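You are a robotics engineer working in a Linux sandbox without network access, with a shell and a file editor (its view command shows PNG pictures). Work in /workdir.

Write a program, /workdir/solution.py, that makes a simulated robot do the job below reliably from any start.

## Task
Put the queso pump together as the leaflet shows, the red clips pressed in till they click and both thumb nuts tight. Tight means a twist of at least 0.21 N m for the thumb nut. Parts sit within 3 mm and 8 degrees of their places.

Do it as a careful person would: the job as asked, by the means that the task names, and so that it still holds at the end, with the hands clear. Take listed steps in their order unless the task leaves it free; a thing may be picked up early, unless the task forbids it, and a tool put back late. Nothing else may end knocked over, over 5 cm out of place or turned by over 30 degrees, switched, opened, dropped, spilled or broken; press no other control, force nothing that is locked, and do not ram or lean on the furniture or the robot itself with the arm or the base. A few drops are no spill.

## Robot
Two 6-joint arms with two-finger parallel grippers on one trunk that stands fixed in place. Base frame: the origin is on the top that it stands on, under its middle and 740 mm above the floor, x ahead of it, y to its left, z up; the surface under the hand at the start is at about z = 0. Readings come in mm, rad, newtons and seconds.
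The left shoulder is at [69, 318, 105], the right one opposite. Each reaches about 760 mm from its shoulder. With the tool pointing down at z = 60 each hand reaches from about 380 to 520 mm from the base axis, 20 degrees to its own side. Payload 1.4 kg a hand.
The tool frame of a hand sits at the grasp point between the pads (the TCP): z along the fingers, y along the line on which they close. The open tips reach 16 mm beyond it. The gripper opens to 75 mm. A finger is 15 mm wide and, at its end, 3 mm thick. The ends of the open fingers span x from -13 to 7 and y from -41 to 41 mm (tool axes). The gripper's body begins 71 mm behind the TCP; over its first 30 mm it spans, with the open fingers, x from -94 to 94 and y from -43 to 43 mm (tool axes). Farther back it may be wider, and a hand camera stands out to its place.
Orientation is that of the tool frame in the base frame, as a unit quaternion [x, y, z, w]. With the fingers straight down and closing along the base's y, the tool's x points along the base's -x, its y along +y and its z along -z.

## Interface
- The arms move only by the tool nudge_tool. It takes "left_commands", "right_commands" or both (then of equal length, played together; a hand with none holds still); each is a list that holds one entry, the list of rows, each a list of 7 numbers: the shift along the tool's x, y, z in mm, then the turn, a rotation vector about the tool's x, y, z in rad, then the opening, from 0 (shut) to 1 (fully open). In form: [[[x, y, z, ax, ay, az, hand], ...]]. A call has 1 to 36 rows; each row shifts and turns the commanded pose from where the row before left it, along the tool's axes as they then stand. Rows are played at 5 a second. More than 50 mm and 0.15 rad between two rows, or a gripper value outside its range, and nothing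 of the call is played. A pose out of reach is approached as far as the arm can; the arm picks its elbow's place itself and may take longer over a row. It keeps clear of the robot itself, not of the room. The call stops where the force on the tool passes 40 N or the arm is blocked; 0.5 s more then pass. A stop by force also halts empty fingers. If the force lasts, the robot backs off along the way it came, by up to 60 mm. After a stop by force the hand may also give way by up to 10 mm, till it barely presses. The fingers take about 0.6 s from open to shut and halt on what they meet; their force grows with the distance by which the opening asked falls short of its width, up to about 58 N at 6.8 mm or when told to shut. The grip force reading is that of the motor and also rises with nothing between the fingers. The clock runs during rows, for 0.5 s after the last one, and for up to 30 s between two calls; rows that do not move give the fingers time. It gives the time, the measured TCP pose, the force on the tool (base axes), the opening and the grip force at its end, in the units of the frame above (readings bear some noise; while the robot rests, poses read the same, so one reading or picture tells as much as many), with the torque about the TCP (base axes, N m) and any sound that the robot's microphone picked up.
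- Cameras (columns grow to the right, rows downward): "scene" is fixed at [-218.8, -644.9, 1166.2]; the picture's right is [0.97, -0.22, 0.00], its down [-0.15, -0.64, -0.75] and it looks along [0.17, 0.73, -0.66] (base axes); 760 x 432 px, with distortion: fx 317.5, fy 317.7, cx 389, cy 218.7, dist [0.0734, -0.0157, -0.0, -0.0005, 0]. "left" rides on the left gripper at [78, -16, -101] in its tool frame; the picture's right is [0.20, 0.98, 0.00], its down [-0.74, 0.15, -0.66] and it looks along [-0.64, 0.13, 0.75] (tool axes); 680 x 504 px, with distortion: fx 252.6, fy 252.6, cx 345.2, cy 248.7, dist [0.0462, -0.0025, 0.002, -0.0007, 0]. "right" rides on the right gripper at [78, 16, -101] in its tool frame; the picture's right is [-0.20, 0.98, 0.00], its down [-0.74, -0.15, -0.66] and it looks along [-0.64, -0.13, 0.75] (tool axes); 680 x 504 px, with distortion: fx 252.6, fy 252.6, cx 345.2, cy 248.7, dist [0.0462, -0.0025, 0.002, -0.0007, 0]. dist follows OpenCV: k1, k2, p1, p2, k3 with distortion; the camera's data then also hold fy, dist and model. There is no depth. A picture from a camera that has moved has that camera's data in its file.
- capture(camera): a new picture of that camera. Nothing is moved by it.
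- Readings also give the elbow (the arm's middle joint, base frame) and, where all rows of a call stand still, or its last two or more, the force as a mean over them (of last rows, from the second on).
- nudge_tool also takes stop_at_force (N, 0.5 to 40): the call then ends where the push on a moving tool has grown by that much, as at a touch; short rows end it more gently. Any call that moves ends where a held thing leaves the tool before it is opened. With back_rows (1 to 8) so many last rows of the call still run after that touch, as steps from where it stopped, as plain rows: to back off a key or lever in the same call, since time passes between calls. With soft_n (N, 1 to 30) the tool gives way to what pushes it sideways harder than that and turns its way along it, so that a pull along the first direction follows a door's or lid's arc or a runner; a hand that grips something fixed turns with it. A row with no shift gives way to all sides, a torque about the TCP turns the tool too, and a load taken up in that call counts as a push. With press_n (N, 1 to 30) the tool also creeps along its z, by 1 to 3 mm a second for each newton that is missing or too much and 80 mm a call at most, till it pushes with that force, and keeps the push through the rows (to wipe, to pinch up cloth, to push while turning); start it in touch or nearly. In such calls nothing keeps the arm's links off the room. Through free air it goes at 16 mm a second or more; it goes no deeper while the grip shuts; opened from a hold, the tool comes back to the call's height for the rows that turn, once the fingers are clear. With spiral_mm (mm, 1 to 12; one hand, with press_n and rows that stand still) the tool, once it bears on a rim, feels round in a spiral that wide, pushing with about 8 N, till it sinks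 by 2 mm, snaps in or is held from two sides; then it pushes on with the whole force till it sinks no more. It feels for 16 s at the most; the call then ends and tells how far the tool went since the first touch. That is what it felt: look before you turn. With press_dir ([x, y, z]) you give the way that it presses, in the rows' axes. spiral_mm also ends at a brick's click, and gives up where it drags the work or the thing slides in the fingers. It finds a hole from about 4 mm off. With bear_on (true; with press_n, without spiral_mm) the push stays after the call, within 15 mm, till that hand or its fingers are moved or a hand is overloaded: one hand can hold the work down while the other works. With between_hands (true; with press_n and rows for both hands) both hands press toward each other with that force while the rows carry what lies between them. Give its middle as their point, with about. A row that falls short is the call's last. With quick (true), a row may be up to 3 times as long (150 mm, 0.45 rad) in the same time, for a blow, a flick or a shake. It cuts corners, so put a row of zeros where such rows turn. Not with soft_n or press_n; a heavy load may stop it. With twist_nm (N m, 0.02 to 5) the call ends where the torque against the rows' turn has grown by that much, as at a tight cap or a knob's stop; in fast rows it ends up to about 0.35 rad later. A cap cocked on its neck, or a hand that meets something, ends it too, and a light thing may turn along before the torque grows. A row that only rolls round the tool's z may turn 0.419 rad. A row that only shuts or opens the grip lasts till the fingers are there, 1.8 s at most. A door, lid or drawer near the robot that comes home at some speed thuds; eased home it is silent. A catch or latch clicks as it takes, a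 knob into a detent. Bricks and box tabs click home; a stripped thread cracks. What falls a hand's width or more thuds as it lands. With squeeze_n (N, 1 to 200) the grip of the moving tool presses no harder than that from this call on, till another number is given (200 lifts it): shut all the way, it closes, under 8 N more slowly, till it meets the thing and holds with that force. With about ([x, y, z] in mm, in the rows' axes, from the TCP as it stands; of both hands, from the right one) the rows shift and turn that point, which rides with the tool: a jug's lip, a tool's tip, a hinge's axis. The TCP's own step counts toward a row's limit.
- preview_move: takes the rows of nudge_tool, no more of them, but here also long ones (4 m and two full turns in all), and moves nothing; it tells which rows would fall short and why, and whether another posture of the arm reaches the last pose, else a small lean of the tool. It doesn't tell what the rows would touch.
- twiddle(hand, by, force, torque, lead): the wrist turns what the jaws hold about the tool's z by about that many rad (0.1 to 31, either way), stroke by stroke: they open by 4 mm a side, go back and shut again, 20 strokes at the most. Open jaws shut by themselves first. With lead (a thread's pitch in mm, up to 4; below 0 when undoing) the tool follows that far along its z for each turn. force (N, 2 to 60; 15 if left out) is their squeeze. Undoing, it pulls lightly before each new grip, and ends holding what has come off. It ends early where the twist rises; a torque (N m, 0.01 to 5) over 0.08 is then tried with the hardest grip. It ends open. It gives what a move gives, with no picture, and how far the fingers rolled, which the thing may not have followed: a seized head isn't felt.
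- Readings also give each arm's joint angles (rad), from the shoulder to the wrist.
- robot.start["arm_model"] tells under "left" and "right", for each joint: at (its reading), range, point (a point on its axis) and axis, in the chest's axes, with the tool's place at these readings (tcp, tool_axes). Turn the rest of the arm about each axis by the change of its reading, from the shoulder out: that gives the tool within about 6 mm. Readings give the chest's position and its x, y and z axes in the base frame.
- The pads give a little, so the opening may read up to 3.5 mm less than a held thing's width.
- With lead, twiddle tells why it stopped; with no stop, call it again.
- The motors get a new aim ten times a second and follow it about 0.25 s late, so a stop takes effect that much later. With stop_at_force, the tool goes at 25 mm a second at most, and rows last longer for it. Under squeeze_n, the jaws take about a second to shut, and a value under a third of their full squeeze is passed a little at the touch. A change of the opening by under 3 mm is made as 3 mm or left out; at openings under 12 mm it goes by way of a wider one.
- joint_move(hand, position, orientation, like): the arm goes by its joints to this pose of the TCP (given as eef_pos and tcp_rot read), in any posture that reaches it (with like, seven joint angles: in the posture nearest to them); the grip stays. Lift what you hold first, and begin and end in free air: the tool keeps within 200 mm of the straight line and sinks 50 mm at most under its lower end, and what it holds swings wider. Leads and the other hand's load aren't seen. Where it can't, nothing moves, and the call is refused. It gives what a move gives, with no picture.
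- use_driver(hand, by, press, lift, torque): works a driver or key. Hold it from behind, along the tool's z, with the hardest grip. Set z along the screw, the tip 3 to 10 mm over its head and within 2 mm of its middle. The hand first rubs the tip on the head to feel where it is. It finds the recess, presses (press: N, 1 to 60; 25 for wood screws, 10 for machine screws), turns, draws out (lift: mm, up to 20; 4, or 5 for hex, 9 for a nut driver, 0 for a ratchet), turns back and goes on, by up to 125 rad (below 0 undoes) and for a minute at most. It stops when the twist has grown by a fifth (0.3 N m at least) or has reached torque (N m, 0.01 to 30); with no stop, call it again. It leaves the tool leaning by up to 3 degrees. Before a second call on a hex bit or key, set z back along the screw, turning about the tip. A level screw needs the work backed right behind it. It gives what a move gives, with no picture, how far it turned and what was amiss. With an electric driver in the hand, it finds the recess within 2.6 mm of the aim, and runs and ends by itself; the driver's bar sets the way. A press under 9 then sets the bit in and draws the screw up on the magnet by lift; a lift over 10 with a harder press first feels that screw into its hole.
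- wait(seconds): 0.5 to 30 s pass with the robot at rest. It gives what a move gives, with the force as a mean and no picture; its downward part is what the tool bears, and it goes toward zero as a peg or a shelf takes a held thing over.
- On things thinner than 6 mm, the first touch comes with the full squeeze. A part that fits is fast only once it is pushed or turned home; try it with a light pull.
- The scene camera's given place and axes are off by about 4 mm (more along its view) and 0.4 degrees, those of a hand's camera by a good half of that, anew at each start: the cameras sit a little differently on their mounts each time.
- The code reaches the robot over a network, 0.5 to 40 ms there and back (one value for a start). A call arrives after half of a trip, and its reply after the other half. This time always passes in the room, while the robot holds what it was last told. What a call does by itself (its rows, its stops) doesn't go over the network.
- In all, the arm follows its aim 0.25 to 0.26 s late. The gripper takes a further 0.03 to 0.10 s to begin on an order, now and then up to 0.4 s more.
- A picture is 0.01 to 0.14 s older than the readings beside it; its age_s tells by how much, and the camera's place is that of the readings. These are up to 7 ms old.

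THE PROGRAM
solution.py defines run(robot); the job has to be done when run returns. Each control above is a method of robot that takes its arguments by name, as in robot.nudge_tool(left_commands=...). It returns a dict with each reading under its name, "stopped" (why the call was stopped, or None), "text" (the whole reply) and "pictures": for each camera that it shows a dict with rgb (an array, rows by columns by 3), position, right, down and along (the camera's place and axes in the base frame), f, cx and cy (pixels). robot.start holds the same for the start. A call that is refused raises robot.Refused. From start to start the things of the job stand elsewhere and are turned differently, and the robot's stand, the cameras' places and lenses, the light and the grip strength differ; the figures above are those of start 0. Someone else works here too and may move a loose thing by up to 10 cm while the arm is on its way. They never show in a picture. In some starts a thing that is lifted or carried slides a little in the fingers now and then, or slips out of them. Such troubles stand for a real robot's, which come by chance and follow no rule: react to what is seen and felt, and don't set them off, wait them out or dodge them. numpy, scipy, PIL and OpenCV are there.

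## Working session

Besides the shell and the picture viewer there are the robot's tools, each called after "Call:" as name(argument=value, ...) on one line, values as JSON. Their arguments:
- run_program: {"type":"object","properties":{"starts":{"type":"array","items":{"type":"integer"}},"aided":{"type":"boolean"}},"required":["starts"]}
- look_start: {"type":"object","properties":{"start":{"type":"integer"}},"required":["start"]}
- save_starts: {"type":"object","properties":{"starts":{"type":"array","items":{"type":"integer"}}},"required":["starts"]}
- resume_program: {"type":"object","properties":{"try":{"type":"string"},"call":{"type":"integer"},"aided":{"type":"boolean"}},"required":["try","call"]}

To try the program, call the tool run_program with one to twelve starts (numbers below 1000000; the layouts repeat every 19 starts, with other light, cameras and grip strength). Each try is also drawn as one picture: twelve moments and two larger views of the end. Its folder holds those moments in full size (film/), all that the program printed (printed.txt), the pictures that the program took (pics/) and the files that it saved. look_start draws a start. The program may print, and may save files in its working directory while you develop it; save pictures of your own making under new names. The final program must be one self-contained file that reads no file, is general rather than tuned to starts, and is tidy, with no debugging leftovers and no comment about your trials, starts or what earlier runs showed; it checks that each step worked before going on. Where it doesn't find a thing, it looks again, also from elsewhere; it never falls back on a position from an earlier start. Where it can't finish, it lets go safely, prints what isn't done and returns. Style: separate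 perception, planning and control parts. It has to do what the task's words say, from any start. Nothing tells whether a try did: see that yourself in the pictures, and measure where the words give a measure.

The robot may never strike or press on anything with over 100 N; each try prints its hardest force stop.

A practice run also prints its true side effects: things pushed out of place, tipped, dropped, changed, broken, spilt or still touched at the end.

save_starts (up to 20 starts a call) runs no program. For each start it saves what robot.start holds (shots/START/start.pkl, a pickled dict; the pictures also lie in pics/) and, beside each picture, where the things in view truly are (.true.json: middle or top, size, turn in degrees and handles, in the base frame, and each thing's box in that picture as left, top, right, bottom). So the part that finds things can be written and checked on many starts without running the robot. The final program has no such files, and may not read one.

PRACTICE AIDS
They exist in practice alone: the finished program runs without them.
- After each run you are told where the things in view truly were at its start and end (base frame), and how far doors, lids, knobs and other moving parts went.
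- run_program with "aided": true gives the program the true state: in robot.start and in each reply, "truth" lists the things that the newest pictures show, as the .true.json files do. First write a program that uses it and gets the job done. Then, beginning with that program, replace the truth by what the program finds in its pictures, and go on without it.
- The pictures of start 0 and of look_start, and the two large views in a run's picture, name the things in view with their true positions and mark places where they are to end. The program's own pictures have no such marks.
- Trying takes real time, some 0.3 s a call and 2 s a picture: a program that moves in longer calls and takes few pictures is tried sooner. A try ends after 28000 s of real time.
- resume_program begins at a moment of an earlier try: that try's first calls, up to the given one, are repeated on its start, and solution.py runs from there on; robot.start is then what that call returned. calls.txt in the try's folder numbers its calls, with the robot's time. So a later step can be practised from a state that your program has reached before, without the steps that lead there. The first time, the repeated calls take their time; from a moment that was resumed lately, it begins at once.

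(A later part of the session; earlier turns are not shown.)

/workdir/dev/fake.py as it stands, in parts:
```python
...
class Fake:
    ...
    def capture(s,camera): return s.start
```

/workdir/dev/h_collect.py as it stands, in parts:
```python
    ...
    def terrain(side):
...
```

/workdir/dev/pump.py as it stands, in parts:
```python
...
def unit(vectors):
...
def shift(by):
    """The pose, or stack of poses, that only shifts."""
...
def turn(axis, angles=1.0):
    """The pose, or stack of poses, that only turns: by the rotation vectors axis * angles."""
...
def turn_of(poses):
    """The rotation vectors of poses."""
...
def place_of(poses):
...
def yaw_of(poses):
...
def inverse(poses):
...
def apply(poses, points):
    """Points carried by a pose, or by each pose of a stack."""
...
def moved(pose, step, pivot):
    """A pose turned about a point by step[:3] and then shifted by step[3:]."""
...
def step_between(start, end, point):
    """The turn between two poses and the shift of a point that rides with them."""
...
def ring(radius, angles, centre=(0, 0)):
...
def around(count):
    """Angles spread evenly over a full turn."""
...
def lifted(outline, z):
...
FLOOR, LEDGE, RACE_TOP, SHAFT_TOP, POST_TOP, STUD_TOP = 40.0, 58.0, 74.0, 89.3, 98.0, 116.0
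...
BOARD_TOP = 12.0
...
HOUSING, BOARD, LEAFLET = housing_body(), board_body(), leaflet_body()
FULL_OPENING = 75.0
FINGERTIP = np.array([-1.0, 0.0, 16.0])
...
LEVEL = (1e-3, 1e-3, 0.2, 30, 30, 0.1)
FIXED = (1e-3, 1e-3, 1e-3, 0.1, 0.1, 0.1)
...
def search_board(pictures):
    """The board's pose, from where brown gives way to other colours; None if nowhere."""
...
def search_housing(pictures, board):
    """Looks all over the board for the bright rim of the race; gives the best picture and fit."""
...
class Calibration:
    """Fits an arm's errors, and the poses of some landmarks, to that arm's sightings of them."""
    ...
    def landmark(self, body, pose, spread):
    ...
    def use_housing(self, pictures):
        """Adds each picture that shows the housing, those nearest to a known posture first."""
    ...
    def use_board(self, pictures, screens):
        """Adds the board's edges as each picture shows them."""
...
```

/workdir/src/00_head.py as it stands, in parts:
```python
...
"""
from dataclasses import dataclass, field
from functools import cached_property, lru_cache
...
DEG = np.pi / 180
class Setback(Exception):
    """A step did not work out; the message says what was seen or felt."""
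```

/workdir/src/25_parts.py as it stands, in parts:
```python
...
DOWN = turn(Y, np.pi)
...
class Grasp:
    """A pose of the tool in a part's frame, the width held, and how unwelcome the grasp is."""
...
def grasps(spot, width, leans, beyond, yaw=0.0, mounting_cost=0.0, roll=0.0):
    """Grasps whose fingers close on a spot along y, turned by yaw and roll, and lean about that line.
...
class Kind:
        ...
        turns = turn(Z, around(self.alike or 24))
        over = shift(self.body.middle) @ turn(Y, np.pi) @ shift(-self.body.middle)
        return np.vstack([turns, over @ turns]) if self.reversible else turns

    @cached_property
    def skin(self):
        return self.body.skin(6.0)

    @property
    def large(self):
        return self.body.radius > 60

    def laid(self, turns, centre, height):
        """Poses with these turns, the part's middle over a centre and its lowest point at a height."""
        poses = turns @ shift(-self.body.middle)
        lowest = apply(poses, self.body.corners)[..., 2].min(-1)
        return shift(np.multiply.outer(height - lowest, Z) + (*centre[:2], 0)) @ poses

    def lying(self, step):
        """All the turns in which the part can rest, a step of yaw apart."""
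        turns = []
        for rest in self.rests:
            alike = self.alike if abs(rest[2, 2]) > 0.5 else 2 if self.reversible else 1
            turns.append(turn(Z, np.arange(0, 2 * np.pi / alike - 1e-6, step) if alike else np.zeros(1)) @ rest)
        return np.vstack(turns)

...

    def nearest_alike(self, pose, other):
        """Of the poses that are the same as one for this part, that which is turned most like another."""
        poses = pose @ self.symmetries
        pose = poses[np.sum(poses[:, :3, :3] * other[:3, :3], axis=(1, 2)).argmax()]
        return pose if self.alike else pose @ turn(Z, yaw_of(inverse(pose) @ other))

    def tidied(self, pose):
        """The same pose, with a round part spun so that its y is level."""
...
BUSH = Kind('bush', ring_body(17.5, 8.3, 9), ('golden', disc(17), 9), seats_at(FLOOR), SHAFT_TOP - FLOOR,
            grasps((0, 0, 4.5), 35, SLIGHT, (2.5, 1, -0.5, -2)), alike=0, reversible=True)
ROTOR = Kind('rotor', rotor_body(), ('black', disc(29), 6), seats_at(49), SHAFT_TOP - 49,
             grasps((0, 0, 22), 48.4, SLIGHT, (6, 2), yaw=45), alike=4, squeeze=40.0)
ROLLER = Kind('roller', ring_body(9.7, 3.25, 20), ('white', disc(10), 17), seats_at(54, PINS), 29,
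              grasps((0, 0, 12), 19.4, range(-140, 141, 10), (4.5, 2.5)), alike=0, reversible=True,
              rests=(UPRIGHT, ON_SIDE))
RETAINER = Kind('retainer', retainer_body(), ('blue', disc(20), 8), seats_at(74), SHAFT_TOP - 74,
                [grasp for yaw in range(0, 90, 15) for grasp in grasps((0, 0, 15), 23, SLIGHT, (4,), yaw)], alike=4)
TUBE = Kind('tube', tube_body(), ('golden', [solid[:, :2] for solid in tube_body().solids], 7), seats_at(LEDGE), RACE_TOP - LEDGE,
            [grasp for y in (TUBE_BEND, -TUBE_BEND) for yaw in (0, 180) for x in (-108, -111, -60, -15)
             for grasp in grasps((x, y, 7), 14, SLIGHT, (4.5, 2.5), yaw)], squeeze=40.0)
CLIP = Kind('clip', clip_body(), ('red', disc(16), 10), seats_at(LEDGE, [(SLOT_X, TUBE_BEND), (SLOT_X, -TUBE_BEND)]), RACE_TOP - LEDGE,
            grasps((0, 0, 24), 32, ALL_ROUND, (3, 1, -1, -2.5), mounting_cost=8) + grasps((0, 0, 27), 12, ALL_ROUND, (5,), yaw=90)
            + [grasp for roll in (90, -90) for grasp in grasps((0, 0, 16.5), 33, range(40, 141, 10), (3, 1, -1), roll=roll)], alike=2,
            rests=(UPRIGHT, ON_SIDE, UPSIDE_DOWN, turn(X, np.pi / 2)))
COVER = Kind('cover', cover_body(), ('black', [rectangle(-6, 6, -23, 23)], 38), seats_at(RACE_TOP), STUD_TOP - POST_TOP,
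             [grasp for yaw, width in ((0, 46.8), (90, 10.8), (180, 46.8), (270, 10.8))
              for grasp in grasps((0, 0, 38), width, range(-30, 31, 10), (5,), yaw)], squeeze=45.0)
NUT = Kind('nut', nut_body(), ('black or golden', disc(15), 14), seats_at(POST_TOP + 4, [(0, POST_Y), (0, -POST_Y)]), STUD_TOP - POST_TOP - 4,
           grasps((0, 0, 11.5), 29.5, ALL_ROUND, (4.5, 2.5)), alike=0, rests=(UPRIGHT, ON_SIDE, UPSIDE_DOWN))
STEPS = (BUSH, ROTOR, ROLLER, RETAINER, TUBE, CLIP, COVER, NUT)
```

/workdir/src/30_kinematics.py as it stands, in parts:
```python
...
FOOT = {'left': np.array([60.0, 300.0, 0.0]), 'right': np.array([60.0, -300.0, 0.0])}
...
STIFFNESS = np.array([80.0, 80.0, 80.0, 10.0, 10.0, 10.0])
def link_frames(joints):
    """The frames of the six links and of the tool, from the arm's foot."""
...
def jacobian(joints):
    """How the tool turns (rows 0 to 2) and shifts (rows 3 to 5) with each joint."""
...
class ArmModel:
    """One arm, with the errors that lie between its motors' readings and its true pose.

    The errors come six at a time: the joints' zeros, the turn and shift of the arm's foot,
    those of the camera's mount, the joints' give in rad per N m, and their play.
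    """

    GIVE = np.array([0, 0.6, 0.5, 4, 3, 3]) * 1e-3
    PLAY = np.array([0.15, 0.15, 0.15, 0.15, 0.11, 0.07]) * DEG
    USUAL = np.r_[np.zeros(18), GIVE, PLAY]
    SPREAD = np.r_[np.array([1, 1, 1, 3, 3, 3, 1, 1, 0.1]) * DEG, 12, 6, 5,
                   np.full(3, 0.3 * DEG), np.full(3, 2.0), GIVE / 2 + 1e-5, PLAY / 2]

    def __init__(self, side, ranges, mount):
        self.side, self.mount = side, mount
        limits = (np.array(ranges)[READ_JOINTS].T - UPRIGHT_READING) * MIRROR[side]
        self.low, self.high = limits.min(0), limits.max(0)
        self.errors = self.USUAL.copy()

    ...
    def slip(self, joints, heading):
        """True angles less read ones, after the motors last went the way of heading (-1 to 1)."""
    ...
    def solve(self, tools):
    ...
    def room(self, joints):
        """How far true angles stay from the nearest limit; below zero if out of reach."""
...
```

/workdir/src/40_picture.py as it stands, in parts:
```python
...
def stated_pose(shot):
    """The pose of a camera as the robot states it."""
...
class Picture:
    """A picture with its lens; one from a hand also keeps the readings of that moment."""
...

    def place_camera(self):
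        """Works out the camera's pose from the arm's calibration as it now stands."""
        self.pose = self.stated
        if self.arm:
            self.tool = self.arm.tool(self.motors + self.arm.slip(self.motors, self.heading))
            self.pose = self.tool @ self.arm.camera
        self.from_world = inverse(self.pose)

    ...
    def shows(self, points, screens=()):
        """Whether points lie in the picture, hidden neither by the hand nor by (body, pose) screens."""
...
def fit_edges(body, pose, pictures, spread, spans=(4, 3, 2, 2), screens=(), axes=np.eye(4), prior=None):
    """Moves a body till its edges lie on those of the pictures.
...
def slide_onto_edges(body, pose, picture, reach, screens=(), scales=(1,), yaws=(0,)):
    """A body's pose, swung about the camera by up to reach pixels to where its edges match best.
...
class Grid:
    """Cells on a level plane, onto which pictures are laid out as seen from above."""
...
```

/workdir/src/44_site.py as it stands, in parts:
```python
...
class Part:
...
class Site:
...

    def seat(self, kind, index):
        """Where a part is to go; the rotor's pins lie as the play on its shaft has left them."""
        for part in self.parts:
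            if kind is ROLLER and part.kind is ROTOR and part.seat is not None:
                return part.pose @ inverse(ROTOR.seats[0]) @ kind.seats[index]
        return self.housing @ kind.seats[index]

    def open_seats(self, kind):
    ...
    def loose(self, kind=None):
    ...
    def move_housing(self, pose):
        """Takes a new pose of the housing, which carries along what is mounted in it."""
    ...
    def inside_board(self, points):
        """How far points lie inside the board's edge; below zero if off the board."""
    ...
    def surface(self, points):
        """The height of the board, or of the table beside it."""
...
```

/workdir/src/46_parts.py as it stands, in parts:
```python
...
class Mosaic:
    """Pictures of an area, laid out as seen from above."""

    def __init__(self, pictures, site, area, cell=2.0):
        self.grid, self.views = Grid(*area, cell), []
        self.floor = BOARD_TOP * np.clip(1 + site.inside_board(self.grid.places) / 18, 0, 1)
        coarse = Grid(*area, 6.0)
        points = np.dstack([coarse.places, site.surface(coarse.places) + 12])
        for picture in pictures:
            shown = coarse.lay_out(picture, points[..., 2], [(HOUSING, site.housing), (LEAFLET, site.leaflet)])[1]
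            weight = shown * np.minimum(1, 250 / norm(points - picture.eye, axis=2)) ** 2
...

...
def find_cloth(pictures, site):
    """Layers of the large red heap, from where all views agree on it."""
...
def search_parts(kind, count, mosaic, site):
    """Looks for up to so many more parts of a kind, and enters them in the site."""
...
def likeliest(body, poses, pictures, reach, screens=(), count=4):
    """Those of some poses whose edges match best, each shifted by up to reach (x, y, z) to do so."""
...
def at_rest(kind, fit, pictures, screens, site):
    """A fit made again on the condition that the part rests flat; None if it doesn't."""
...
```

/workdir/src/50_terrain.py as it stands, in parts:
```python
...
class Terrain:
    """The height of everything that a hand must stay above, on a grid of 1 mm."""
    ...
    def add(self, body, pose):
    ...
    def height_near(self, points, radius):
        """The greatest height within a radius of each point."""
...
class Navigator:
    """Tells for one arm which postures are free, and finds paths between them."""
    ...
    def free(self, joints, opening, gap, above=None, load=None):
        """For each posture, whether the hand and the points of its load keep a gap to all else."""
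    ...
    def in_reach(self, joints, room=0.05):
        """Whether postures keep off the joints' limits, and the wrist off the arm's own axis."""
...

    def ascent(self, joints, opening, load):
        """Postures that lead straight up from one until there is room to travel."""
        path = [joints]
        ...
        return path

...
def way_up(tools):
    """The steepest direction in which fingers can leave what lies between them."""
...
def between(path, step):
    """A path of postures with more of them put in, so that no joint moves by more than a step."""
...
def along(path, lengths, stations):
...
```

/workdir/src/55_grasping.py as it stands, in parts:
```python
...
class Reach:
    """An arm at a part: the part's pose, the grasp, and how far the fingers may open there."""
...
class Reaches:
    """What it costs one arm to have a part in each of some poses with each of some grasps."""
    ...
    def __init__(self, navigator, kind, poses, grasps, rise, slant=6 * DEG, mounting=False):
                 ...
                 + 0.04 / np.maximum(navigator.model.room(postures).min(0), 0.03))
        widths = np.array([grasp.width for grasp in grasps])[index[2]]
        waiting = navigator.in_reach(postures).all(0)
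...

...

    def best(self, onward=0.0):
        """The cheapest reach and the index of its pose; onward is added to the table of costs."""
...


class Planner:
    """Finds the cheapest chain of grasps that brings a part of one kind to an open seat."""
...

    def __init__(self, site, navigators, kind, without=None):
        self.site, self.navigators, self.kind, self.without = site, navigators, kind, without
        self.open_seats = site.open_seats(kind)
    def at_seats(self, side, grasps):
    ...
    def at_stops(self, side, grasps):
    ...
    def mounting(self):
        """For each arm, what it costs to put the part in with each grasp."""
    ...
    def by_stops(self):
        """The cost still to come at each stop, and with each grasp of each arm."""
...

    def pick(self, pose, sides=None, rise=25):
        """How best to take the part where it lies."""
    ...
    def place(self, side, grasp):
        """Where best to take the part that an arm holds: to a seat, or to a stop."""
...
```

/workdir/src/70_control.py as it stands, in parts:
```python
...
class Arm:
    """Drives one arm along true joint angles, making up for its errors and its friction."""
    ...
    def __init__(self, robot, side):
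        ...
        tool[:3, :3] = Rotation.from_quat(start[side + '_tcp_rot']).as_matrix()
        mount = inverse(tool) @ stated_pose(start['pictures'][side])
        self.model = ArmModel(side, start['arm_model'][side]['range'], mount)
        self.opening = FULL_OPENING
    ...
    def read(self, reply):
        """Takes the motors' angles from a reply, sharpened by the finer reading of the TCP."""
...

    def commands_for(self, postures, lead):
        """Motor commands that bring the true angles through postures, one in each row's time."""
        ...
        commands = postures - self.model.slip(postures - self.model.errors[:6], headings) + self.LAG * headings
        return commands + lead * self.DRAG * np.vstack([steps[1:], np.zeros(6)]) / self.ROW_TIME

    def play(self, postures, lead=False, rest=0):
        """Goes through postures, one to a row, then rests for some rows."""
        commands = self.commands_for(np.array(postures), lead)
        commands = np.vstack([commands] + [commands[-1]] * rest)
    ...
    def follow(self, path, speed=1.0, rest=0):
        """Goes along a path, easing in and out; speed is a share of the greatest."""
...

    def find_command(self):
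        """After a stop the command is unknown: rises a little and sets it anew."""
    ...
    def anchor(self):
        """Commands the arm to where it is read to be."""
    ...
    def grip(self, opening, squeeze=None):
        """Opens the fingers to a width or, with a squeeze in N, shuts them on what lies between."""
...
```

```bash
cd /workdir && df -h . | tail -1 && python3 - <<'E'
import sys; sys.path.insert(0,'dev'); import rec
c=rec.load('runs/007_start0/rec.pkl'); r=c[3][2]; print([k for k in r]); print(r['text'][:700])
E
cat > src/48_tracking.py <<'E'
# ----------------------------------------------------------------------------------------------
# Perception: following things that have been found
# ----------------------------------------------------------------------------------------------

def follow_housing(picture, site, held=()):
    """The housing's pose as a picture shows it.  If it has been moved, the site is told."""
    screens = [(part.kind.body, part.pose) for part in site.parts] + list(held)
    start = slide_onto_edges(HOUSING, site.housing, picture, 6, screens)
    fit = fit_edges(HOUSING, start, [picture], (0.004, 0.004, 0.02, 3, 3, 0.8), (4, 3, 2, 2), screens, prior=site.housing)
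    if fit.length < 300:
        return site.housing
    if fit.support < 0.5:
        raise Astray('the housing is not where it was')
    step = step_between(site.housing, fit.pose, 70 * Z) * (0, 0, 1, 1, 1, 0)
    if norm(step * (0, 0, 80, 1, 1, 0)) > 1.0:
        site.move_housing(moved(site.housing, step, place_of(site.housing)))
    return fit.pose


def register(picture, site, held=()):
    """Puts a picture's camera where the housing in it says; gives the way back to the arm's frame."""
    back = follow_housing(picture, site, held)
    back = back @ inverse(site.housing)
    picture.pose, picture.tool = inverse(back) @ picture.pose, inverse(back) @ picture.tool
    picture.from_world = inverse(picture.pose)
    return back


def follow_rotor(pictures, site, held=()):
    """Corrects the pose of the mounted rotor within its play; its rollers go along."""
    rotor = next(part for part in site.parts if part.kind is ROTOR)
    screens = site.screens(rotor.middle, rotor) + list(held)
    fit = fit_edges(ROTOR.body, rotor.pose, pictures, (0.002, 0.002, 0.02, 0.25, 0.25, 0.1), (3, 2, 2), screens)
    if fit.support > 0.4:
        for part in site.parts:
            if part.kind is ROLLER and part.seat is not None:
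                part.pose = fit.pose @ inverse(rotor.pose) @ part.pose
        rotor.pose = fit.pose


def follow_part(part, pictures, site):
    """Corrects the pose of a loose part from new pictures; tells whether it is still there."""
    kind, screens = part.kind, site.screens(part.middle, part)
    start = likeliest(kind.body, part.pose[None], pictures, (7.5, 7.5, 0), screens)[0]
    fit = fit_edges(kind.body, start, pictures, (0.06, 0.06, 0.1, 3, 3, 1.5), (5, 4, 3, 2, 2), screens)
    fit = at_rest(kind, fit, pictures, screens, site) or fit
    if fit.support > 0.58:
        part.pose = fit.pose
    return fit.support > 0.58


def follow_held(kind, grasp, picture):
    """The grasp as a picture shows it, which differs if the part has slid; None if it's gone."""
    pose = picture.tool @ inverse(grasp.pose)
    stayed = fit_edges(kind.body, pose, [picture], (0.006, 0.006, 0.006, 0.3, 0.3, 0.3), (3, 2, 2))
    best = fit_edges(kind.body, pose, [picture], (0.05, 0.15, 0.05, 3, 1, 3), (6, 4, 3, 2, 2), axes=picture.tool)
    if best.support < 0.65:
        pinch = apply(picture.tool, 10 * Z)
        tried = np.array([moved(pose, np.r_[angle * picture.tool[:3, 1], 0, 0, 0], pinch)
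                          for angle in np.arange(-60, 61, 4 if kind.large else 10) * DEG])
        fits = [fit_edges(kind.body, start, [picture], (0.05, 0.15, 0.05, 3, 1, 3), (4, 3, 2, 2), axes=picture.tool)
                for start in likeliest(kind.body, tried, [picture], (9, 9, 0))]
        best = max(fits + [best], key=lambda fit: fit.merit)
    if stayed.support > best.support - 0.06:
        best = stayed
    return Grasp(inverse(best.pose) @ picture.tool, grasp.width, 0.0, grasp.mounting_cost) if best.support > 0.42 else None


def first_held(reach, kind, picture):
    """The grasp just after the fingers have shut, when the part still has its old height."""
    planned, found = inverse(reach.grasp.pose), inverse(picture.tool) @ reach.pose
    step = step_between(planned, found, kind.body.middle) * (0, 1, 0, 1, 0, 1)
    pose = picture.tool @ moved(planned, step, apply(planned, kind.body.middle))
    fit = fit_edges(kind.body, pose, [picture], (0.012, 0.012, 0.05, 2, 2, 0.5), (5, 4, 3, 2, 2))
    return Grasp(inverse(fit.pose if fit.support > 0.5 else pose) @ picture.tool, reach.grasp.width, 0.0, reach.grasp.mounting_cost)


def fit_at_seat(kind, seat, pictures, site):
    """The fit of a part that has been put in, wherever it has stuck on the way to its seat."""
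    screens, half = site.screens(place_of(seat)), 1.5 * round(kind.entry / 3 + 2)
    start = likeliest(kind.body, (seat @ shift((half - 1.5) * Z))[None], pictures, (0, 0, half), screens)[0]
    return fit_edges(kind.body, start, pictures, (0.04, 0.04, 0.06, 0.7, 0.7, 2), (4, 3, 2, 2), screens)
E
cat > src/58_views.py <<'E'
# ----------------------------------------------------------------------------------------------
# Planning: views
# ----------------------------------------------------------------------------------------------

def fan_of_views(navigator, board):
    """Postures in which a camera sweeps the board, once rolled to each side."""
    foot = navigator.model.foot
    low, high = np.clip(np.arctan2(board[1, 3] + np.array([-330, 330]) - foot[1, 3], 130), -65 * DEG, 65 * DEG)
    swings = np.linspace(high, low, int(np.ceil((high - low) / (33 * DEG))) + 1)
    sweeps = [turn(Z, swings[::way]) @ shift((240, 0, 200)) @ turn(Y, -14 * DEG) @ turn(Z, way * np.pi / 2) @ DOWN
              for way in (1, -1)]
    return usable(navigator, foot @ np.vstack(sweeps))


def usable(navigator, tools):
    postures = navigator.model.solve(tools)
    postures = postures[navigator.in_reach(postures, 0.08)]
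    return postures[navigator.free(postures, FULL_OPENING, navigator.TRANSIT + 4)]


def views_of(navigator, target, distances=(190, 250)):
    """Postures from which the camera has a point in the clear part of its picture."""
    turns = [turn(Z, around(12)) @ turn(Y, pitch * DEG) @ turn(X, roll * DEG) @ DOWN
             for pitch in (-35, -20, -5, 10, 25) for roll in (-25, 0, 25)]
    sights = place_of(navigator.model.mount) + np.outer(distances, apply(turn(Y, -15 * DEG), Z))
    return usable(navigator, (shift(target) @ np.vstack(turns)[:, None] @ shift(-sights)).reshape(-1, 4, 4))


def varied(postures, known, count):
    """Postures that differ as much as can be from the known ones and each other, as a short tour."""
    chosen, tour = list(known), [known[-1]]
    for _ in range(min(count, len(postures))):
        gaps = [norm((postures - other) * (1, 1, 1, 1, 1, 0.35), axis=1) for other in chosen]
        chosen.append(postures[np.min(gaps, 0).argmax()])
    waiting = chosen[len(known):]
    while waiting:
        tour.append(waiting.pop(np.argmin([np.abs(other - tour[-1]).max() for other in waiting])))
    return tour[1:]


def next_view(navigator, here, points, screens, eyes=()):
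    """A posture near the present one that shows the points, from a side that the eyes lack."""
    model, target = navigator.model, points.mean(0)
    postures = views_of(navigator, target, (150, 190, 240, 320))
    toward = place_of(model.tool(postures) @ model.camera) - target
    costs = 0.5 * np.abs(postures - here).max(1) + norm(toward, axis=1) / 150 + 2 * np.maximum(0.8 - unit(toward)[:, 2], 0)
    for eye in eyes:
        costs += 5 * np.maximum(0.6 - norm(unit(toward) - unit(eye - target), axis=1), 0)
    best = (np.inf, None)
    for index in np.argsort(costs)[:60]:
        if costs[index] < best[0]:
            hidden = 1 - Picture.imagined(model, postures[index]).shows(points, screens).mean()
            best = min(best, (costs[index] + 5 * hidden, postures[index]), key=lambda pair: pair[0])
    return best
E
cat > src/75_touch.py <<'E'
# ----------------------------------------------------------------------------------------------
# Control: the last millimetres
# ----------------------------------------------------------------------------------------------

def line_of(arm, tool, direction, heights):
    """The postures that have the tool at some heights above a pose."""
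    postures = arm.model.solve(shift(np.outer(heights, direction)) @ tool)
    if (arm.model.room(postures) <= 0).any():
        raise Setback(f'a pose is out of the {arm.side} arm\'s reach')
    return postures


def land(arm, tool, height):
    """Comes down on a pose from a height, again if it is missed; gives the miss that is left."""
    trim = np.zeros(6)
    for start in (height, 12, 12):
        postures = line_of(arm, tool, way_up(tool), np.linspace(start, 0, 5))
        arm.follow(postures[:1] + trim, 0.3)
        arm.follow(postures + trim, 0.11, rest=1)
        miss = apply(arm.tool, FINGERTIP) - apply(tool, FINGERTIP)
        if norm(miss[:2]) < 2.2 and abs(miss[2]) < 1.2:
            break
        trim += np.clip(postures[-1] - arm.joints, -0.012, 0.012)
    return miss


class RunUp:
    """Comes down on a pose the same way each time, so that friction leaves the same miss.

    Every joint is given a way of its own to go, also those that the descent hardly needs.
    """

    LEAST = np.array([0.014, 0.012, 0.012, 0.025, 0.03, 0.03])
    SPEED = 0.06

    def __init__(self, arm, tool, direction):
        self.arm, self.direction, self.trim = arm, direction, np.zeros(6)
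        at, below = line_of(arm, tool, direction, (0, -6))
        self.offset = np.copysign(np.maximum(np.abs(at - below) * 14 / 6, self.LEAST), at - below)

    def start(self, tool):
        posture = line_of(self.arm, tool, self.direction, [0])[0] + self.trim + self.offset
        return np.clip(posture, self.arm.model.low + self.arm.model.errors[:6], self.arm.model.high + self.arm.model.errors[:6])

    def to(self, tool, beyond=0.0):
        """Stops at the pose, and learns from the miss, or goes on through it."""
        postures = line_of(self.arm, tool, self.direction, np.linspace(0, -beyond, 4))
        self.arm.follow([self.start(tool)], 0.25)
        self.arm.follow(postures + self.trim, self.SPEED, rest=2)
        if not beyond:
            self.trim += postures[0] - self.arm.joints

    def down(self, tool, depth, speed=0.12):
        """Goes on from where it is to a depth below the pose."""
        reached = (place_of(tool) - place_of(self.arm.model.tool(self.arm.aim - self.trim))) @ self.direction
        self.arm.follow(line_of(self.arm, tool, self.direction, -np.linspace(reached, depth, 6)) + self.trim, speed, rest=1)

    def wiggle(self, radius):
        """Circles once round the present aim, so that a part which bears on a rim can slip in."""
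        centre = self.arm.aim
        angles = np.linspace(0, 3 * np.pi, 19)[1:]
        circle = lifted(ring(1, angles), 0) * radius * np.minimum(1, np.minimum(angles, angles[-1] - angles) / 1.5)[:, None]
        self.arm.play(centre + circle @ np.linalg.inv(jacobian(centre))[:, 3:].T, rest=1)


def strain_for(arm, force, point):
    """How much farther the joints must be commanded for the hand to push with a force at a point."""
    lever = point - place_of(arm.tool)
    return jacobian(arm.joints).T @ np.r_[np.cross(lever, force), force] / 1000 / STIFFNESS
E
cat > src/90_job.py <<'E'
# ----------------------------------------------------------------------------------------------
# Job
# ----------------------------------------------------------------------------------------------

@dataclass
class Held:
    """A part in a hand."""
    arm: Arm
    kind: Kind
    grasp: Grasp

    @property
    def pose(self):
        return self.arm.tool @ inverse(self.grasp.pose)

    @property
    def load(self):
        return apply(inverse(self.grasp.pose), self.kind.skin)


class Crew:
    """The two arms at the site: one works while the other waits out of the way."""

    PARKED = {'left': np.array([0.7, -0.55, 0.55, 1.1, 0, 0]), 'right': np.array([-0.7, -0.55, 0.55, 1.1, 0, 0])}

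    def __init__(self, robot, site):
        self.site = site
        self.arms = {side: Arm(robot, side) for side in FOOT}
        self.ready = []              # the arms that are calibrated
        self.working = None
        self.held = None

    def navigator(self, arm, without=None):
        """For an arm once it has its turn."""
        others = [(other.model, self.PARKED[other.side] if other is self.working else other.aim)
                  for other in self.arms.values() if other is not arm]
        return Navigator(arm.model, Terrain(self.site, others, without))

    def planner(self, kind, without=None):
        return Planner(self.site, {arm.side: self.navigator(arm, without) for arm in self.ready}, kind)

    def park(self):
        if self.working:
            self.go(self.working, self.PARKED[self.working.side], FULL_OPENING)
            self.working = None

    def rise(self, arm, opening=0.0):
        """Lifts a hand till it has room to travel, even with its fingers so far open."""
        path = self.navigator(arm).ascent(arm.aim, max(opening, arm.width), self.held and self.held.load)
        if len(path) > 1:
            arm.follow(path, 0.35)

    def go(self, arm, posture, opening=None, rest=0):
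        """Takes an arm to a posture, round all that is in the way."""
        if arm is not self.working:
            self.park()
            self.working = arm
        self.rise(arm, opening or 0.0)
        route = self.navigator(arm).route(arm.aim, posture, opening or arm.width, self.held and self.held.load)
        arm.opening = opening or arm.opening
        arm.follow(route, 0.8 if self.held else 1.0, rest)

    def pictures_from(self, arm, postures):
        pictures = []
        for posture in postures:
            try:
                self.go(arm, posture, FULL_OPENING, rest=2)
                pictures.append(arm.picture())
            except Setback as setback:
                print(setback)
        return pictures

    def look_at(self, points, eyes=(), without=None):
        """A picture of some points, by the working arm unless the other sees them much better."""
        screens, views = self.site.screens(points.mean(0), without), []
        for arm in self.ready:
            cost, posture = next_view(self.navigator(arm), arm.aim, points, screens, eyes)
            views.append((cost + 1.5 * (arm is not self.working), arm, posture))
        cost, arm, posture = min(views, key=lambda view: view[0])
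        return self.pictures_from(arm, [posture]) if np.isfinite(cost) else []

    def look_around(self, points, count, without=None, known=()):
        """Pictures of some points from several sides."""
        pictures = []
        for _ in range(count):
            pictures += self.look_at(points, [picture.eye for picture in [*known, *pictures]], without)
        return pictures


def survey(robot):
    """Finds the board, the housing and the parts, and calibrates the arms that are near them."""
    board = search_board([Picture(robot.start['pictures']['scene'])])
    if board is None:
        board = search_board([Picture(robot.capture(camera='scene')['pictures']['scene'])])
    if board is None:
        raise Setback('the board is not in view')
    crew, pictures = Crew(robot, Site(board)), []
    for side in sorted(FOOT, key=lambda side: abs(FOOT[side][1] - board[1, 3])):
        if not crew.ready or abs(FOOT[side][1] - board[1, 3]) < 480:
            pictures += calibrate(crew, crew.arms[side])
    site = crew.site
    site.heaps, site.surveyed = find_cloth(pictures, site), True
    mosaic = Mosaic(pictures, site, site.area)
    for kind in (TUBE, COVER, RETAINER, ROTOR, BUSH, CLIP, NUT, ROLLER):
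        search_parts(kind, len(kind.seats), mosaic, site)
    return crew, pictures


def calibrate(crew, arm):
    """Takes pictures of the board and the housing with one arm, and fits that arm's errors."""
    site, calibration, first = crew.site, Calibration(arm.model), not crew.ready
    crew.park()
    crew.rise(arm)
    arm.anchor()
    navigator = crew.navigator(arm)
    pictures = crew.pictures_from(arm, fan_of_views(navigator, site.board))
    picture, fit = search_housing(pictures, site.board)
    for spot in apply(site.board, [(-130, 0, 80), (-130, -170, 80), (-130, 170, 80)]):
        if not fit:
            pictures += crew.pictures_from(arm, varied(views_of(navigator, spot, (280, 340)), [arm.aim], 3))
            picture, fit = search_housing(pictures[-3:], site.board)
    if not fit:
        raise Setback('the housing is not in view')
    if first:
        site.housing = shift((*place_of(fit.pose)[:2], BOARD_TOP)) @ turn(Z, yaw_of(fit.pose))
    calibration.landmark(HOUSING, site.housing, (0.03, 0.03, *LEVEL[2:]) if first else FIXED)
    calibration.add(HOUSING, picture, fit)
    calibration.solve()
    calibration.use_housing(pictures)
    views = views_of(navigator, apply(calibration.poses[HOUSING], RACE_TOP * Z))
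    pictures += crew.pictures_from(arm, varied(views, [arm.aim], 9))
    calibration.use_housing(pictures)
    site.housing = calibration.poses[HOUSING]
    if first:
        site.board = search_board(pictures)
        if site.board is None:
            raise Setback('the board is not in view')
        site.board = fit_edges(BOARD, site.board, pictures, LEVEL, (8, 6, 4, 3, 2), site.furniture).pose
        overhangs = site.inside_board(apply(site.housing, HOUSING.corners)).min() < -20
        calibration.spreads[HOUSING] = (0.03, 0.03, 0.2, 30, 30, 3) if overhangs else LEVEL
    calibration.landmark(BOARD, site.board, LEVEL if first else FIXED)
    for _ in range(3):
        calibration.use_board(pictures, site.furniture)
    site.housing, site.board = calibration.poses[HOUSING], calibration.poses[BOARD]
    arm.trust_command()
    crew.ready.append(arm)
    return pictures


class Job:
    """Goes through the leaflet's steps."""

    HOVER = 3.5

    def __init__(self, crew, pictures):
        self.crew, self.site = crew, crew.site
        self.pictures = pictures     # those that may still show a part which is yet to be found
        self.last_seen = None        # where a part was when it went missing

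    def assemble(self):
        for kind in STEPS:
            while self.site.open_seats(kind):
                self.fill_a_seat(kind)

    def fill_a_seat(self, kind):
        before = len(self.site.open_seats(kind))
        for _ in range(12):
            try:
                if not self.crew.held:
                    self.pick(kind)
                self.deliver()
            except Setback as setback:
                print(f'{kind.name}: {setback}')
                self.regain(setback)
            if len(self.site.open_seats(kind)) < before:
                return
        raise Setback(f'the {kind.name} could not be put in')

    def regain(self, setback):
        """Gets the hand clear after a setback, and finds out anew what may have changed."""
        crew, held = self.crew, self.crew.held
        if held and held.arm.width < held.grasp.width - 7:
            self.last_seen, crew.held = place_of(held.pose), None
        crew.rise(crew.working)

    def hunt(self, kind):
        """Looks for a part that is missing: near where it was last seen, then all over the place."""
        site, crew = self.site, self.crew
        if self.last_seen is not None:
            self.pictures = []
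        places = Grid(*site.area, 20.0).places.reshape(-1, 2)
        places = np.c_[places, site.surface(places) + 10]
        places = places[crew.navigator(crew.working).terrain.height_near(places, 5) < 50]
        centre, self.last_seen = self.last_seen, None
        worth = np.ones(len(places)) if centre is None else 0.05 + np.exp(-0.5 * (norm(places[:, :2] - centre[:2], axis=1) / 80) ** 2)
        worth *= np.min([norm(places - FOOT[arm.side], axis=1) for arm in crew.ready], 0) < 580
        for picture in self.pictures:
            worth[picture.shows(places, site.furniture) & (norm(places - picture.eye, axis=1) < 400)] *= 0.3
        for _ in range(8):
            for _ in range(3):
                crowd = (norm(places[:, None, :2] - places[:, :2], axis=2) < 50) @ worth
                near = norm(places - places[crowd.argmax()], axis=1) < 70
                self.pictures += crew.look_at(places[near & (worth >= np.median(worth[near]))], [picture.eye for picture in self.pictures[-2:]])
                worth[near] *= 0.6
                for picture in self.pictures[-1:]:
                    worth[picture.shows(places, site.furniture) & (norm(places - picture.eye, axis=1) < 400)] *= 0.4
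            search_parts(kind, 1, Mosaic(self.pictures, site, site.area), site)
            if site.loose(kind):
                return
        raise Setback('it is nowhere in view')

    def choose(self, kind, parts, sides=None):
        """The part that is easiest to take and put in, and the reach for it."""
        crew, reaches = self.crew, []
        for part in parts:
            reaches += [(reach, part) for reach in crew.planner(kind, part).picks(part.pose, sides, crew.working)]
        for reach, part in sorted(reaches, key=lambda pair: pair[0].cost):
            if crew.arms[reach.side].may_reach(reach.tool):
                return part, reach
        raise Setback('no grasp reaches it')

    def pick(self, kind):
        """Takes a loose part, after a close look at it."""
        crew, site = self.crew, self.site
        if not site.loose(kind):
            self.hunt(kind)
        part, reach = self.choose(kind, site.loose(kind))
        arm, pictures = crew.arms[reach.side], []
        if not kind.rests_flat(part.pose):
            pictures = crew.look_around(apply(part.pose, kind.skin[::5]), 2, part)
        for _ in range(3):
            above = reach.tool
            crew.go(arm, crew.navigator(arm).above(above, 45), reach.opening, rest=2)
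            pictures.append(arm.picture())
            if not follow_part(part, pictures, site):
                site.parts.remove(part)
                self.last_seen = part.middle
                raise Setback('it is not where it was')
            _, reach = self.choose(kind, [part], [arm.side])
            if norm(step_between(above, reach.tool, FINGERTIP) * (60, 60, 60, 1, 1, 1)) < 16:
                break
        arm.opening = reach.opening
        miss = land(arm, reach.tool, 25)
        if norm(miss) > 5:
            raise Setback(f'the fingers stop {norm(miss):.0f} mm from their place')
        arm.grip(0, kind.squeeze)
        if not -5.5 < arm.width - reach.grasp.width < 3:
            width = arm.width
            arm.grip(max(reach.opening, width + 6))
            raise Setback(f'the fingers shut to {width:.0f} mm instead of {reach.grasp.width:.0f}')
        site.parts.remove(part)
        self.pictures = []
        crew.held = Held(arm, kind, first_held(reach, kind, arm.picture()))
        crew.rise(arm)

    def check_grasp(self):
        """Looks at the part in the hand, which may have slid; gives the picture."""
        held = self.crew.held
        picture = held.arm.picture()
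        grasp = follow_held(held.kind, held.grasp, picture)
        if grasp is None:
            raise Setback('it does not show between the fingers')
        held.grasp = grasp
        return picture

    def deliver(self):
        """Takes the held part to its seat, or puts it down to be taken anew."""
        held = self.crew.held
        self.check_grasp()
        reaches = self.crew.planner(held.kind).places(held.arm, held.grasp)
        reach = next((reach for reach in reaches if held.arm.may_reach(reach.tool)), None)
        if reach is None:
            raise Setback('there is no place to take it to')
        if reach.seat is None:
            self.put_down(reach)
        else:
            self.put_in(reach)

    def let_go(self, opening):
        held = self.crew.held
        part = Part(held.kind, held.pose)
        held.arm.grip(max(opening, held.arm.width + 6))
        self.crew.held = None
        self.site.parts.append(part)
        return part

    def put_down(self, reach):
        crew, held = self.crew, self.crew.held
        crew.go(held.arm, crew.navigator(held.arm).above(reach.tool, 20), rest=2)
        self.check_grasp()
        tool = shift(-0.5 * Z) @ reach.pose @ held.grasp.pose
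        held.arm.follow(line_of(held.arm, tool, Z, (15, 10, 5, 0)), 0.1, rest=1)
        self.let_go(reach.opening)
        crew.rise(held.arm)

    def line_up(self, reach):
        """Brings the held part exactly over its seat; gives the run-up and the tool's pose there."""
        crew, site, held = self.crew, self.site, self.crew.held
        kind, arm = held.kind, held.arm
        up = site.housing[:3, 2]
        raised = shift((kind.entry + self.HOVER) * up)
        tool = raised @ reach.tool
        run_up = RunUp(arm, tool, up)
        crew.go(arm, run_up.start(tool))
        for _ in range(5):
            run_up.to(tool)
            picture = self.check_grasp()
            in_hand = [(kind.body, held.pose)]
            back = register(picture, site, in_hand)
            if kind is ROLLER:
                follow_rotor([picture], site, in_hand)
            wanted = kind.nearest_alike(raised @ back @ site.seat(kind, reach.seat), held.pose)
            tool = wanted @ held.grasp.pose
            miss = step_between(wanted, held.pose, kind.lowest(wanted))
            if norm(miss[3:5]) < 0.5 and norm(miss[:3]) * kind.body.radius < 0.9 and abs(miss[5]) < 1.5:
                break
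        return run_up, tool

    def put_in(self, reach):
        crew, site, held = self.crew, self.site, self.crew.held
        kind, arm = held.kind, held.arm
        run_up, tool = self.line_up(reach)

        def sunk():
            return (place_of(tool) - place_of(arm.tool)) @ run_up.direction - self.HOVER

        def ease_in(depth):
            for radius in (3, 5, 7):
                if sunk() < depth:
                    run_up.wiggle(radius)
            if sunk() < depth:
                raise Setback(f'it sticks {kind.entry - sunk():.0f} mm above its seat')

        run_up.to(tool, self.HOVER + 8)
        if kind is NUT:
            screw_on(self, reach, run_up, tool)
        else:
            ease_in(3.5)
            run_up.down(tool, self.HOVER + kind.entry + 2)
            if kind is CLIP:
                press_home(self, reach, run_up, tool)
            else:
                ease_in(kind.entry - 2.5)
        part = self.let_go(reach.opening)
        crew.rise(arm)
        self.check_seat(part, reach.seat)

    def check_seat(self, part, index):
        """Looks from two sides whether a part sits in its seat."""
        site, kind = self.site, part.kind
        site.parts.remove(part)
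        seat = kind.nearest_alike(site.seat(kind, index), part.pose)
        site.parts.append(Part(kind, seat, index))
        top = kind.skin[apply(seat, kind.skin)[:, 2] > apply(seat, kind.body.middle)[2]]
        pictures = self.crew.look_around(apply(seat, top[::1 + len(top) // 30]), 2, site.parts[-1])
        for picture in pictures:
            register(picture, site)
        seat = site.parts.pop().pose
        fit = fit_at_seat(kind, seat, pictures, site)
        miss = step_between(seat, fit.pose, kind.body.middle)
        if fit.support < 0.4:
            self.last_seen = place_of(seat)
            raise Setback('it does not show in its seat')
        if norm(miss[3:]) > 2.6 or norm(miss[:2]) > 5 * DEG:
            site.parts.append(Part(kind, fit.pose))
            raise Setback(f'it lies {norm(miss[3:]):.1f} mm and {norm(miss[:2]) / DEG:.0f} degrees from its seat')
        site.parts.append(Part(kind, moved(seat, miss * (0, 0, 1, 1, 1, 0), place_of(seat)), index))


def run(robot):
    try:
        job = Job(*survey(robot))
        job.assemble()
        job.crew.park()
    except Setback as setback:
        print('not done:', setback)
E
python3 - <<'E'
s=open('/workdir/src/00_head.py').read()
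s+='''

class Astray(Setback):
    """The housing is no longer where it was."""
'''
s=s.replace("from dataclasses import","from copy import copy\nfrom dataclasses import")
open('/workdir/src/00_head.py','w').write(s)

s=open('/workdir/src/40_picture.py').read()
s=s.replace('''    def place_camera(self):''','''    @staticmethod
    def imagined(arm, joints):
        """A stand-in for the picture that an arm would take in a posture."""
        picture = copy(arm.sample_picture)
        picture.arm, picture.motors, picture.heading, picture.opening = arm, joints - arm.errors[:6], 0.0, FULL_OPENING
        picture.place_camera()
        return picture

    def place_camera(self):''')
open('/workdir/src/40_picture.py','w').write(s)

s=open('/workdir/src/30_kinematics.py').read()
s=s.replace("def __init__(self, side, ranges, mount):\n        self.side, self.mount = side, mount","def __init__(self, side, ranges, mount, sample_picture):\n        self.side, self.mount, self.sample_picture = side, mount, sample_picture")
s=s.replace("USUAL = np.r_[np.zeros(18), GIVE, PLAY]","USUAL = np.r_[np.zeros(7), -0.85 * DEG, np.zeros(10), GIVE, PLAY]").replace("np.array([1, 1, 1, 3, 3, 3, 1, 1, 0.1])","np.array([1, 1, 1, 3, 3, 3, 0.3, 0.3, 0.1])")
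open('/workdir/src/30_kinematics.py','w').write(s)

s=open('/workdir/src/44_site.py').read()
s=s.replace('''    def seat(self''','''    @property
    def furniture(self):
        return [(HOUSING, self.housing), (LEAFLET, self.leaflet)]

    @property
    def area(self):
        """The corners of the ground on which parts may lie."""
        return place_of(self.board)[:2] - (400, 450), place_of(self.board)[:2] + (160, 450)

    def seat(self''')
open('/workdir/src/44_site.py','w').write(s)
s=open('/workdir/src/46_parts.py').read()
s=s.replace("[(HOUSING, site.housing), (LEAFLET, site.leaflet)]","site.furniture")
open('/workdir/src/46_parts.py','w').write(s)

s=open('/workdir/src/25_parts.py').read()
s=s.replace('''    def nearest_alike(''','''    def rests_flat(self, pose):
        return any(abs(pose[2, :3] @ rest[2, :3]) > 0.999 if self.alike else abs(abs(pose[2, 2]) - abs(rest[2, 2])) < 1e-3 + 0.03 * (abs(rest[2, 2]) < 0.5)
                   for rest in self.rests)

    def lowest(self, pose):
        """The middle of the end that points down."""
        return 2 * self.body.middle * Z * (pose[2, 2] < 0)

    def nearest_alike(''')
open('/workdir/src/25_parts.py','w').write(s)

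s=open('/workdir/src/50_terrain.py').read()
s=s.replace('''    def ascent(self''','''    def above(self, tool, height):
        """The posture at a height over a pose, or as near to that as the arm gets."""
        postures = self.model.solve(shift(np.outer(np.arange(0, height + 1, 5), way_up(tool))) @ tool)
        return postures[np.cumprod(self.in_reach(postures, 0.03)).sum() - 1]

    def ascent(self''')
open('/workdir/src/50_terrain.py','w').write(s)

s=open('/workdir/src/55_grasping.py').read()
a=s.index("    def best(self"); b=s.index("class Planner")
s=s[:a]+'''    def cheapest(self, onward=0.0, arm=None, count=25):
        """The cheapest reaches; onward is added to the table of costs, as is the arm's way there."""
        costs = self.costs + onward
        if arm and arm.side == self.side:
            costs = costs + np.minimum(self.ways(arm.aim), 0.4)
        elif arm:
            costs = costs + 0.8
        order = np.argsort(costs, axis=None)[:count]
        return [Reach(costs[index], self.side, self.poses[index[:2]], self.grasps[index[2]], self.openings[index], index[0])
                for index in zip(*np.unravel_index(order, costs.shape)) if np.isfinite(costs[index])]

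    def ways(self, joints):
        ways = np.zeros(self.costs.shape)
        ways[self.index] = 1.5 * np.nan_to_num(np.abs(self.postures - joints).max(1))
        return ways


'''+s[b:]
s=s.replace("        widths = np.array","        self.index, self.postures = index, postures[-1]\n        widths = np.array")
a=s.index("    def pick(self")
s=s[:a]+'''    def picks(self, pose, sides, working):
        """The best ways to take the part where it lies."""
        tables = [Reaches(self.navigators[side], self.kind, self.kind.tidied(pose)[None], self.kind.grasps, 25, 40 * DEG)
                  for side in sides or self.navigators]
        reaches = [reach for table in tables for reach in table.cheapest(self.mounting[table.side], working)]
        if not any(reach.cost < self.GOOD_ENOUGH for reach in reaches) and len(self.stops):
            reaches = [reach for table in tables for reach in table.cheapest(self.by_stops[1][table.side], working)]
        return reaches

    def places(self, arm, grasp):
        """Where best to take the part that an arm holds: to a seat, or to a stop."""
        reaches = [replace(reach, seat=self.open_seats[reach.seat]) for reach in self.at_seats(arm.side, [grasp]).cheapest()]
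        if not any(reach.cost < self.GOOD_ENOUGH for reach in reaches) and len(self.stops):
            stops = self.at_stops(arm.side, [grasp]).cheapest(self.by_stops[0][:, None, None])
            reaches += [replace(reach, seat=None) for reach in stops]
        return sorted(reaches, key=lambda reach: reach.cost)
'''
s=s.replace("def __init__(self, site, navigators, kind, without=None):\n        self.site, self.navigators, self.kind, self.without = site, navigators, kind, without","def __init__(self, site, navigators, kind):\n        self.site, self.navigators, self.kind = site, navigators, kind")
open('/workdir/src/55_grasping.py','w').write(s)
s=open('/workdir/src/00_head.py').read().replace("import dataclass, field","import dataclass, field, replace"); open('/workdir/src/00_head.py','w').write(s)

s=open('/workdir/src/70_control.py').read()
s=s.replace('''        mount = inverse(tool) @ stated_pose(start['pictures'][side])
        self.model = ArmModel(side, start['arm_model'][side]['range'], mount)''','''        picture = Picture(start['pictures'][side])
        self.model = ArmModel(side, start['arm_model'][side]['range'], inverse(tool) @ picture.pose, picture)''')
s=s.replace('''    @property
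    def heading(self):''','''    def trust_command(self):
        """Works out anew what the command aims at, after the model has changed."""
        motors = self.command - self.LAG * self.aimed_heading
        self.aim = motors + self.model.slip(motors, self.aimed_heading)

    @property
    def heading(self):''')
s=s.replace("    def commands_for(self, postures, lead):","    def commands_for(self, postures):").replace("commands + lead * self.DRAG","commands + self.DRAG").replace("def play(self, postures, lead=False, rest=0):","def play(self, postures, rest=0):").replace("self.commands_for(np.array(postures), lead)","self.commands_for(np.array(postures))")
s=s.replace('''    def find_command(self):''','''    def may_reach(self, tool):
        """Whether the robot lets the hand come down on a pose that lies near its own body."""
        postures = self.model.solve(shift(np.outer((25, 12, -1), way_up(tool))) @ tool)
        if min(norm((place_of(tool) - foot)[:2]) for foot in (*FOOT.values(), np.zeros(3))) > 230:
            return True
        aloft = np.array([postures[0, 0], -0.2, 0.3, 1.2, 0, 0])
        path = between(np.vstack([self.aim, (self.aim[0], *aloft[1:]), aloft, self.model.raised(postures[0], 60), postures]), 0.6)
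        tools = link_frames(np.vstack([self.command, path[1:] - self.model.errors[:6]]))[6]
        opening = self.width / FULL_OPENING
        rows = [[*map(float, place_of(step)), *map(float, turn_of(step)), min(opening, 0.6)] for step in inverse(tools[:-1]) @ tools[1:]]
        text = self.robot.preview_move(**{self.side + '_commands': [rows[-self.MOST_ROWS:]]})['text']
        return not any(f'row {len(rows) - back}:' in text for back in range(3))

    def find_command(self):''')
open('/workdir/src/70_control.py','w').write(s)
E
python3 build.py
```

```text
/dev/vda        252G  2.7G   79G   4% /
['stopped', 'text', 'time', 'left_eef_pos', 'left_tcp_rot', 'left_wrist_force', 'left_mean force', 'left_torque', 'left_gripper_width', 'left_gripper_force', 'left_joint angles', 'left_elbow', 'right_eef_pos', 'right_tcp_rot', 'right_wrist_force', 'right_mean force', 'right_torque', 'right_gripper_width', 'right_gripper_force', 'right_joint angles', 'right_elbow', "left joints allow a turn about the tool's z of", 'chest position', 'chest axes', 'truth', 'pictures']
time: 8.0
left_eef_pos: [160.8, 517.9, 201.3]
left_tcp_rot: [0.969, -0.212, 0.027, -0.125]
left_wrist_force: [0.7, 1.5, 0.1]
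left_mean force: [0.78, 1.63, 1.48]
left_torque: [-0.02, 0.06, 0.0]
left_gripper_width: 75.1
left_gripper_force: 0.0
left_joint angles: [-1.356, -0.293, 0.0, 1.798, 1.386, 1.517, 1.361]
left_elbow: [48.0, 245.0, 358.0]
right_eef_pos: [398.7, -294.7, 121.5]
right_tcp_rot: [0.001, 1.0, 0.005, -0.009]
right_wrist_force: [0.8, 0.0, 0.8]
right_mean force: [-0.24, -0.07, 0.21]
right_torque: [0.0, 0.02, -0.01]
right_gripper_width: 75.1
right_gripper_force: 0.1
right_joint angles: [0.009, 0.452, 0.0, 1.286, 1.421, 1.56, 0.01]
right_elbow: [195.0, -299.1, 342.8]
left joints all
```

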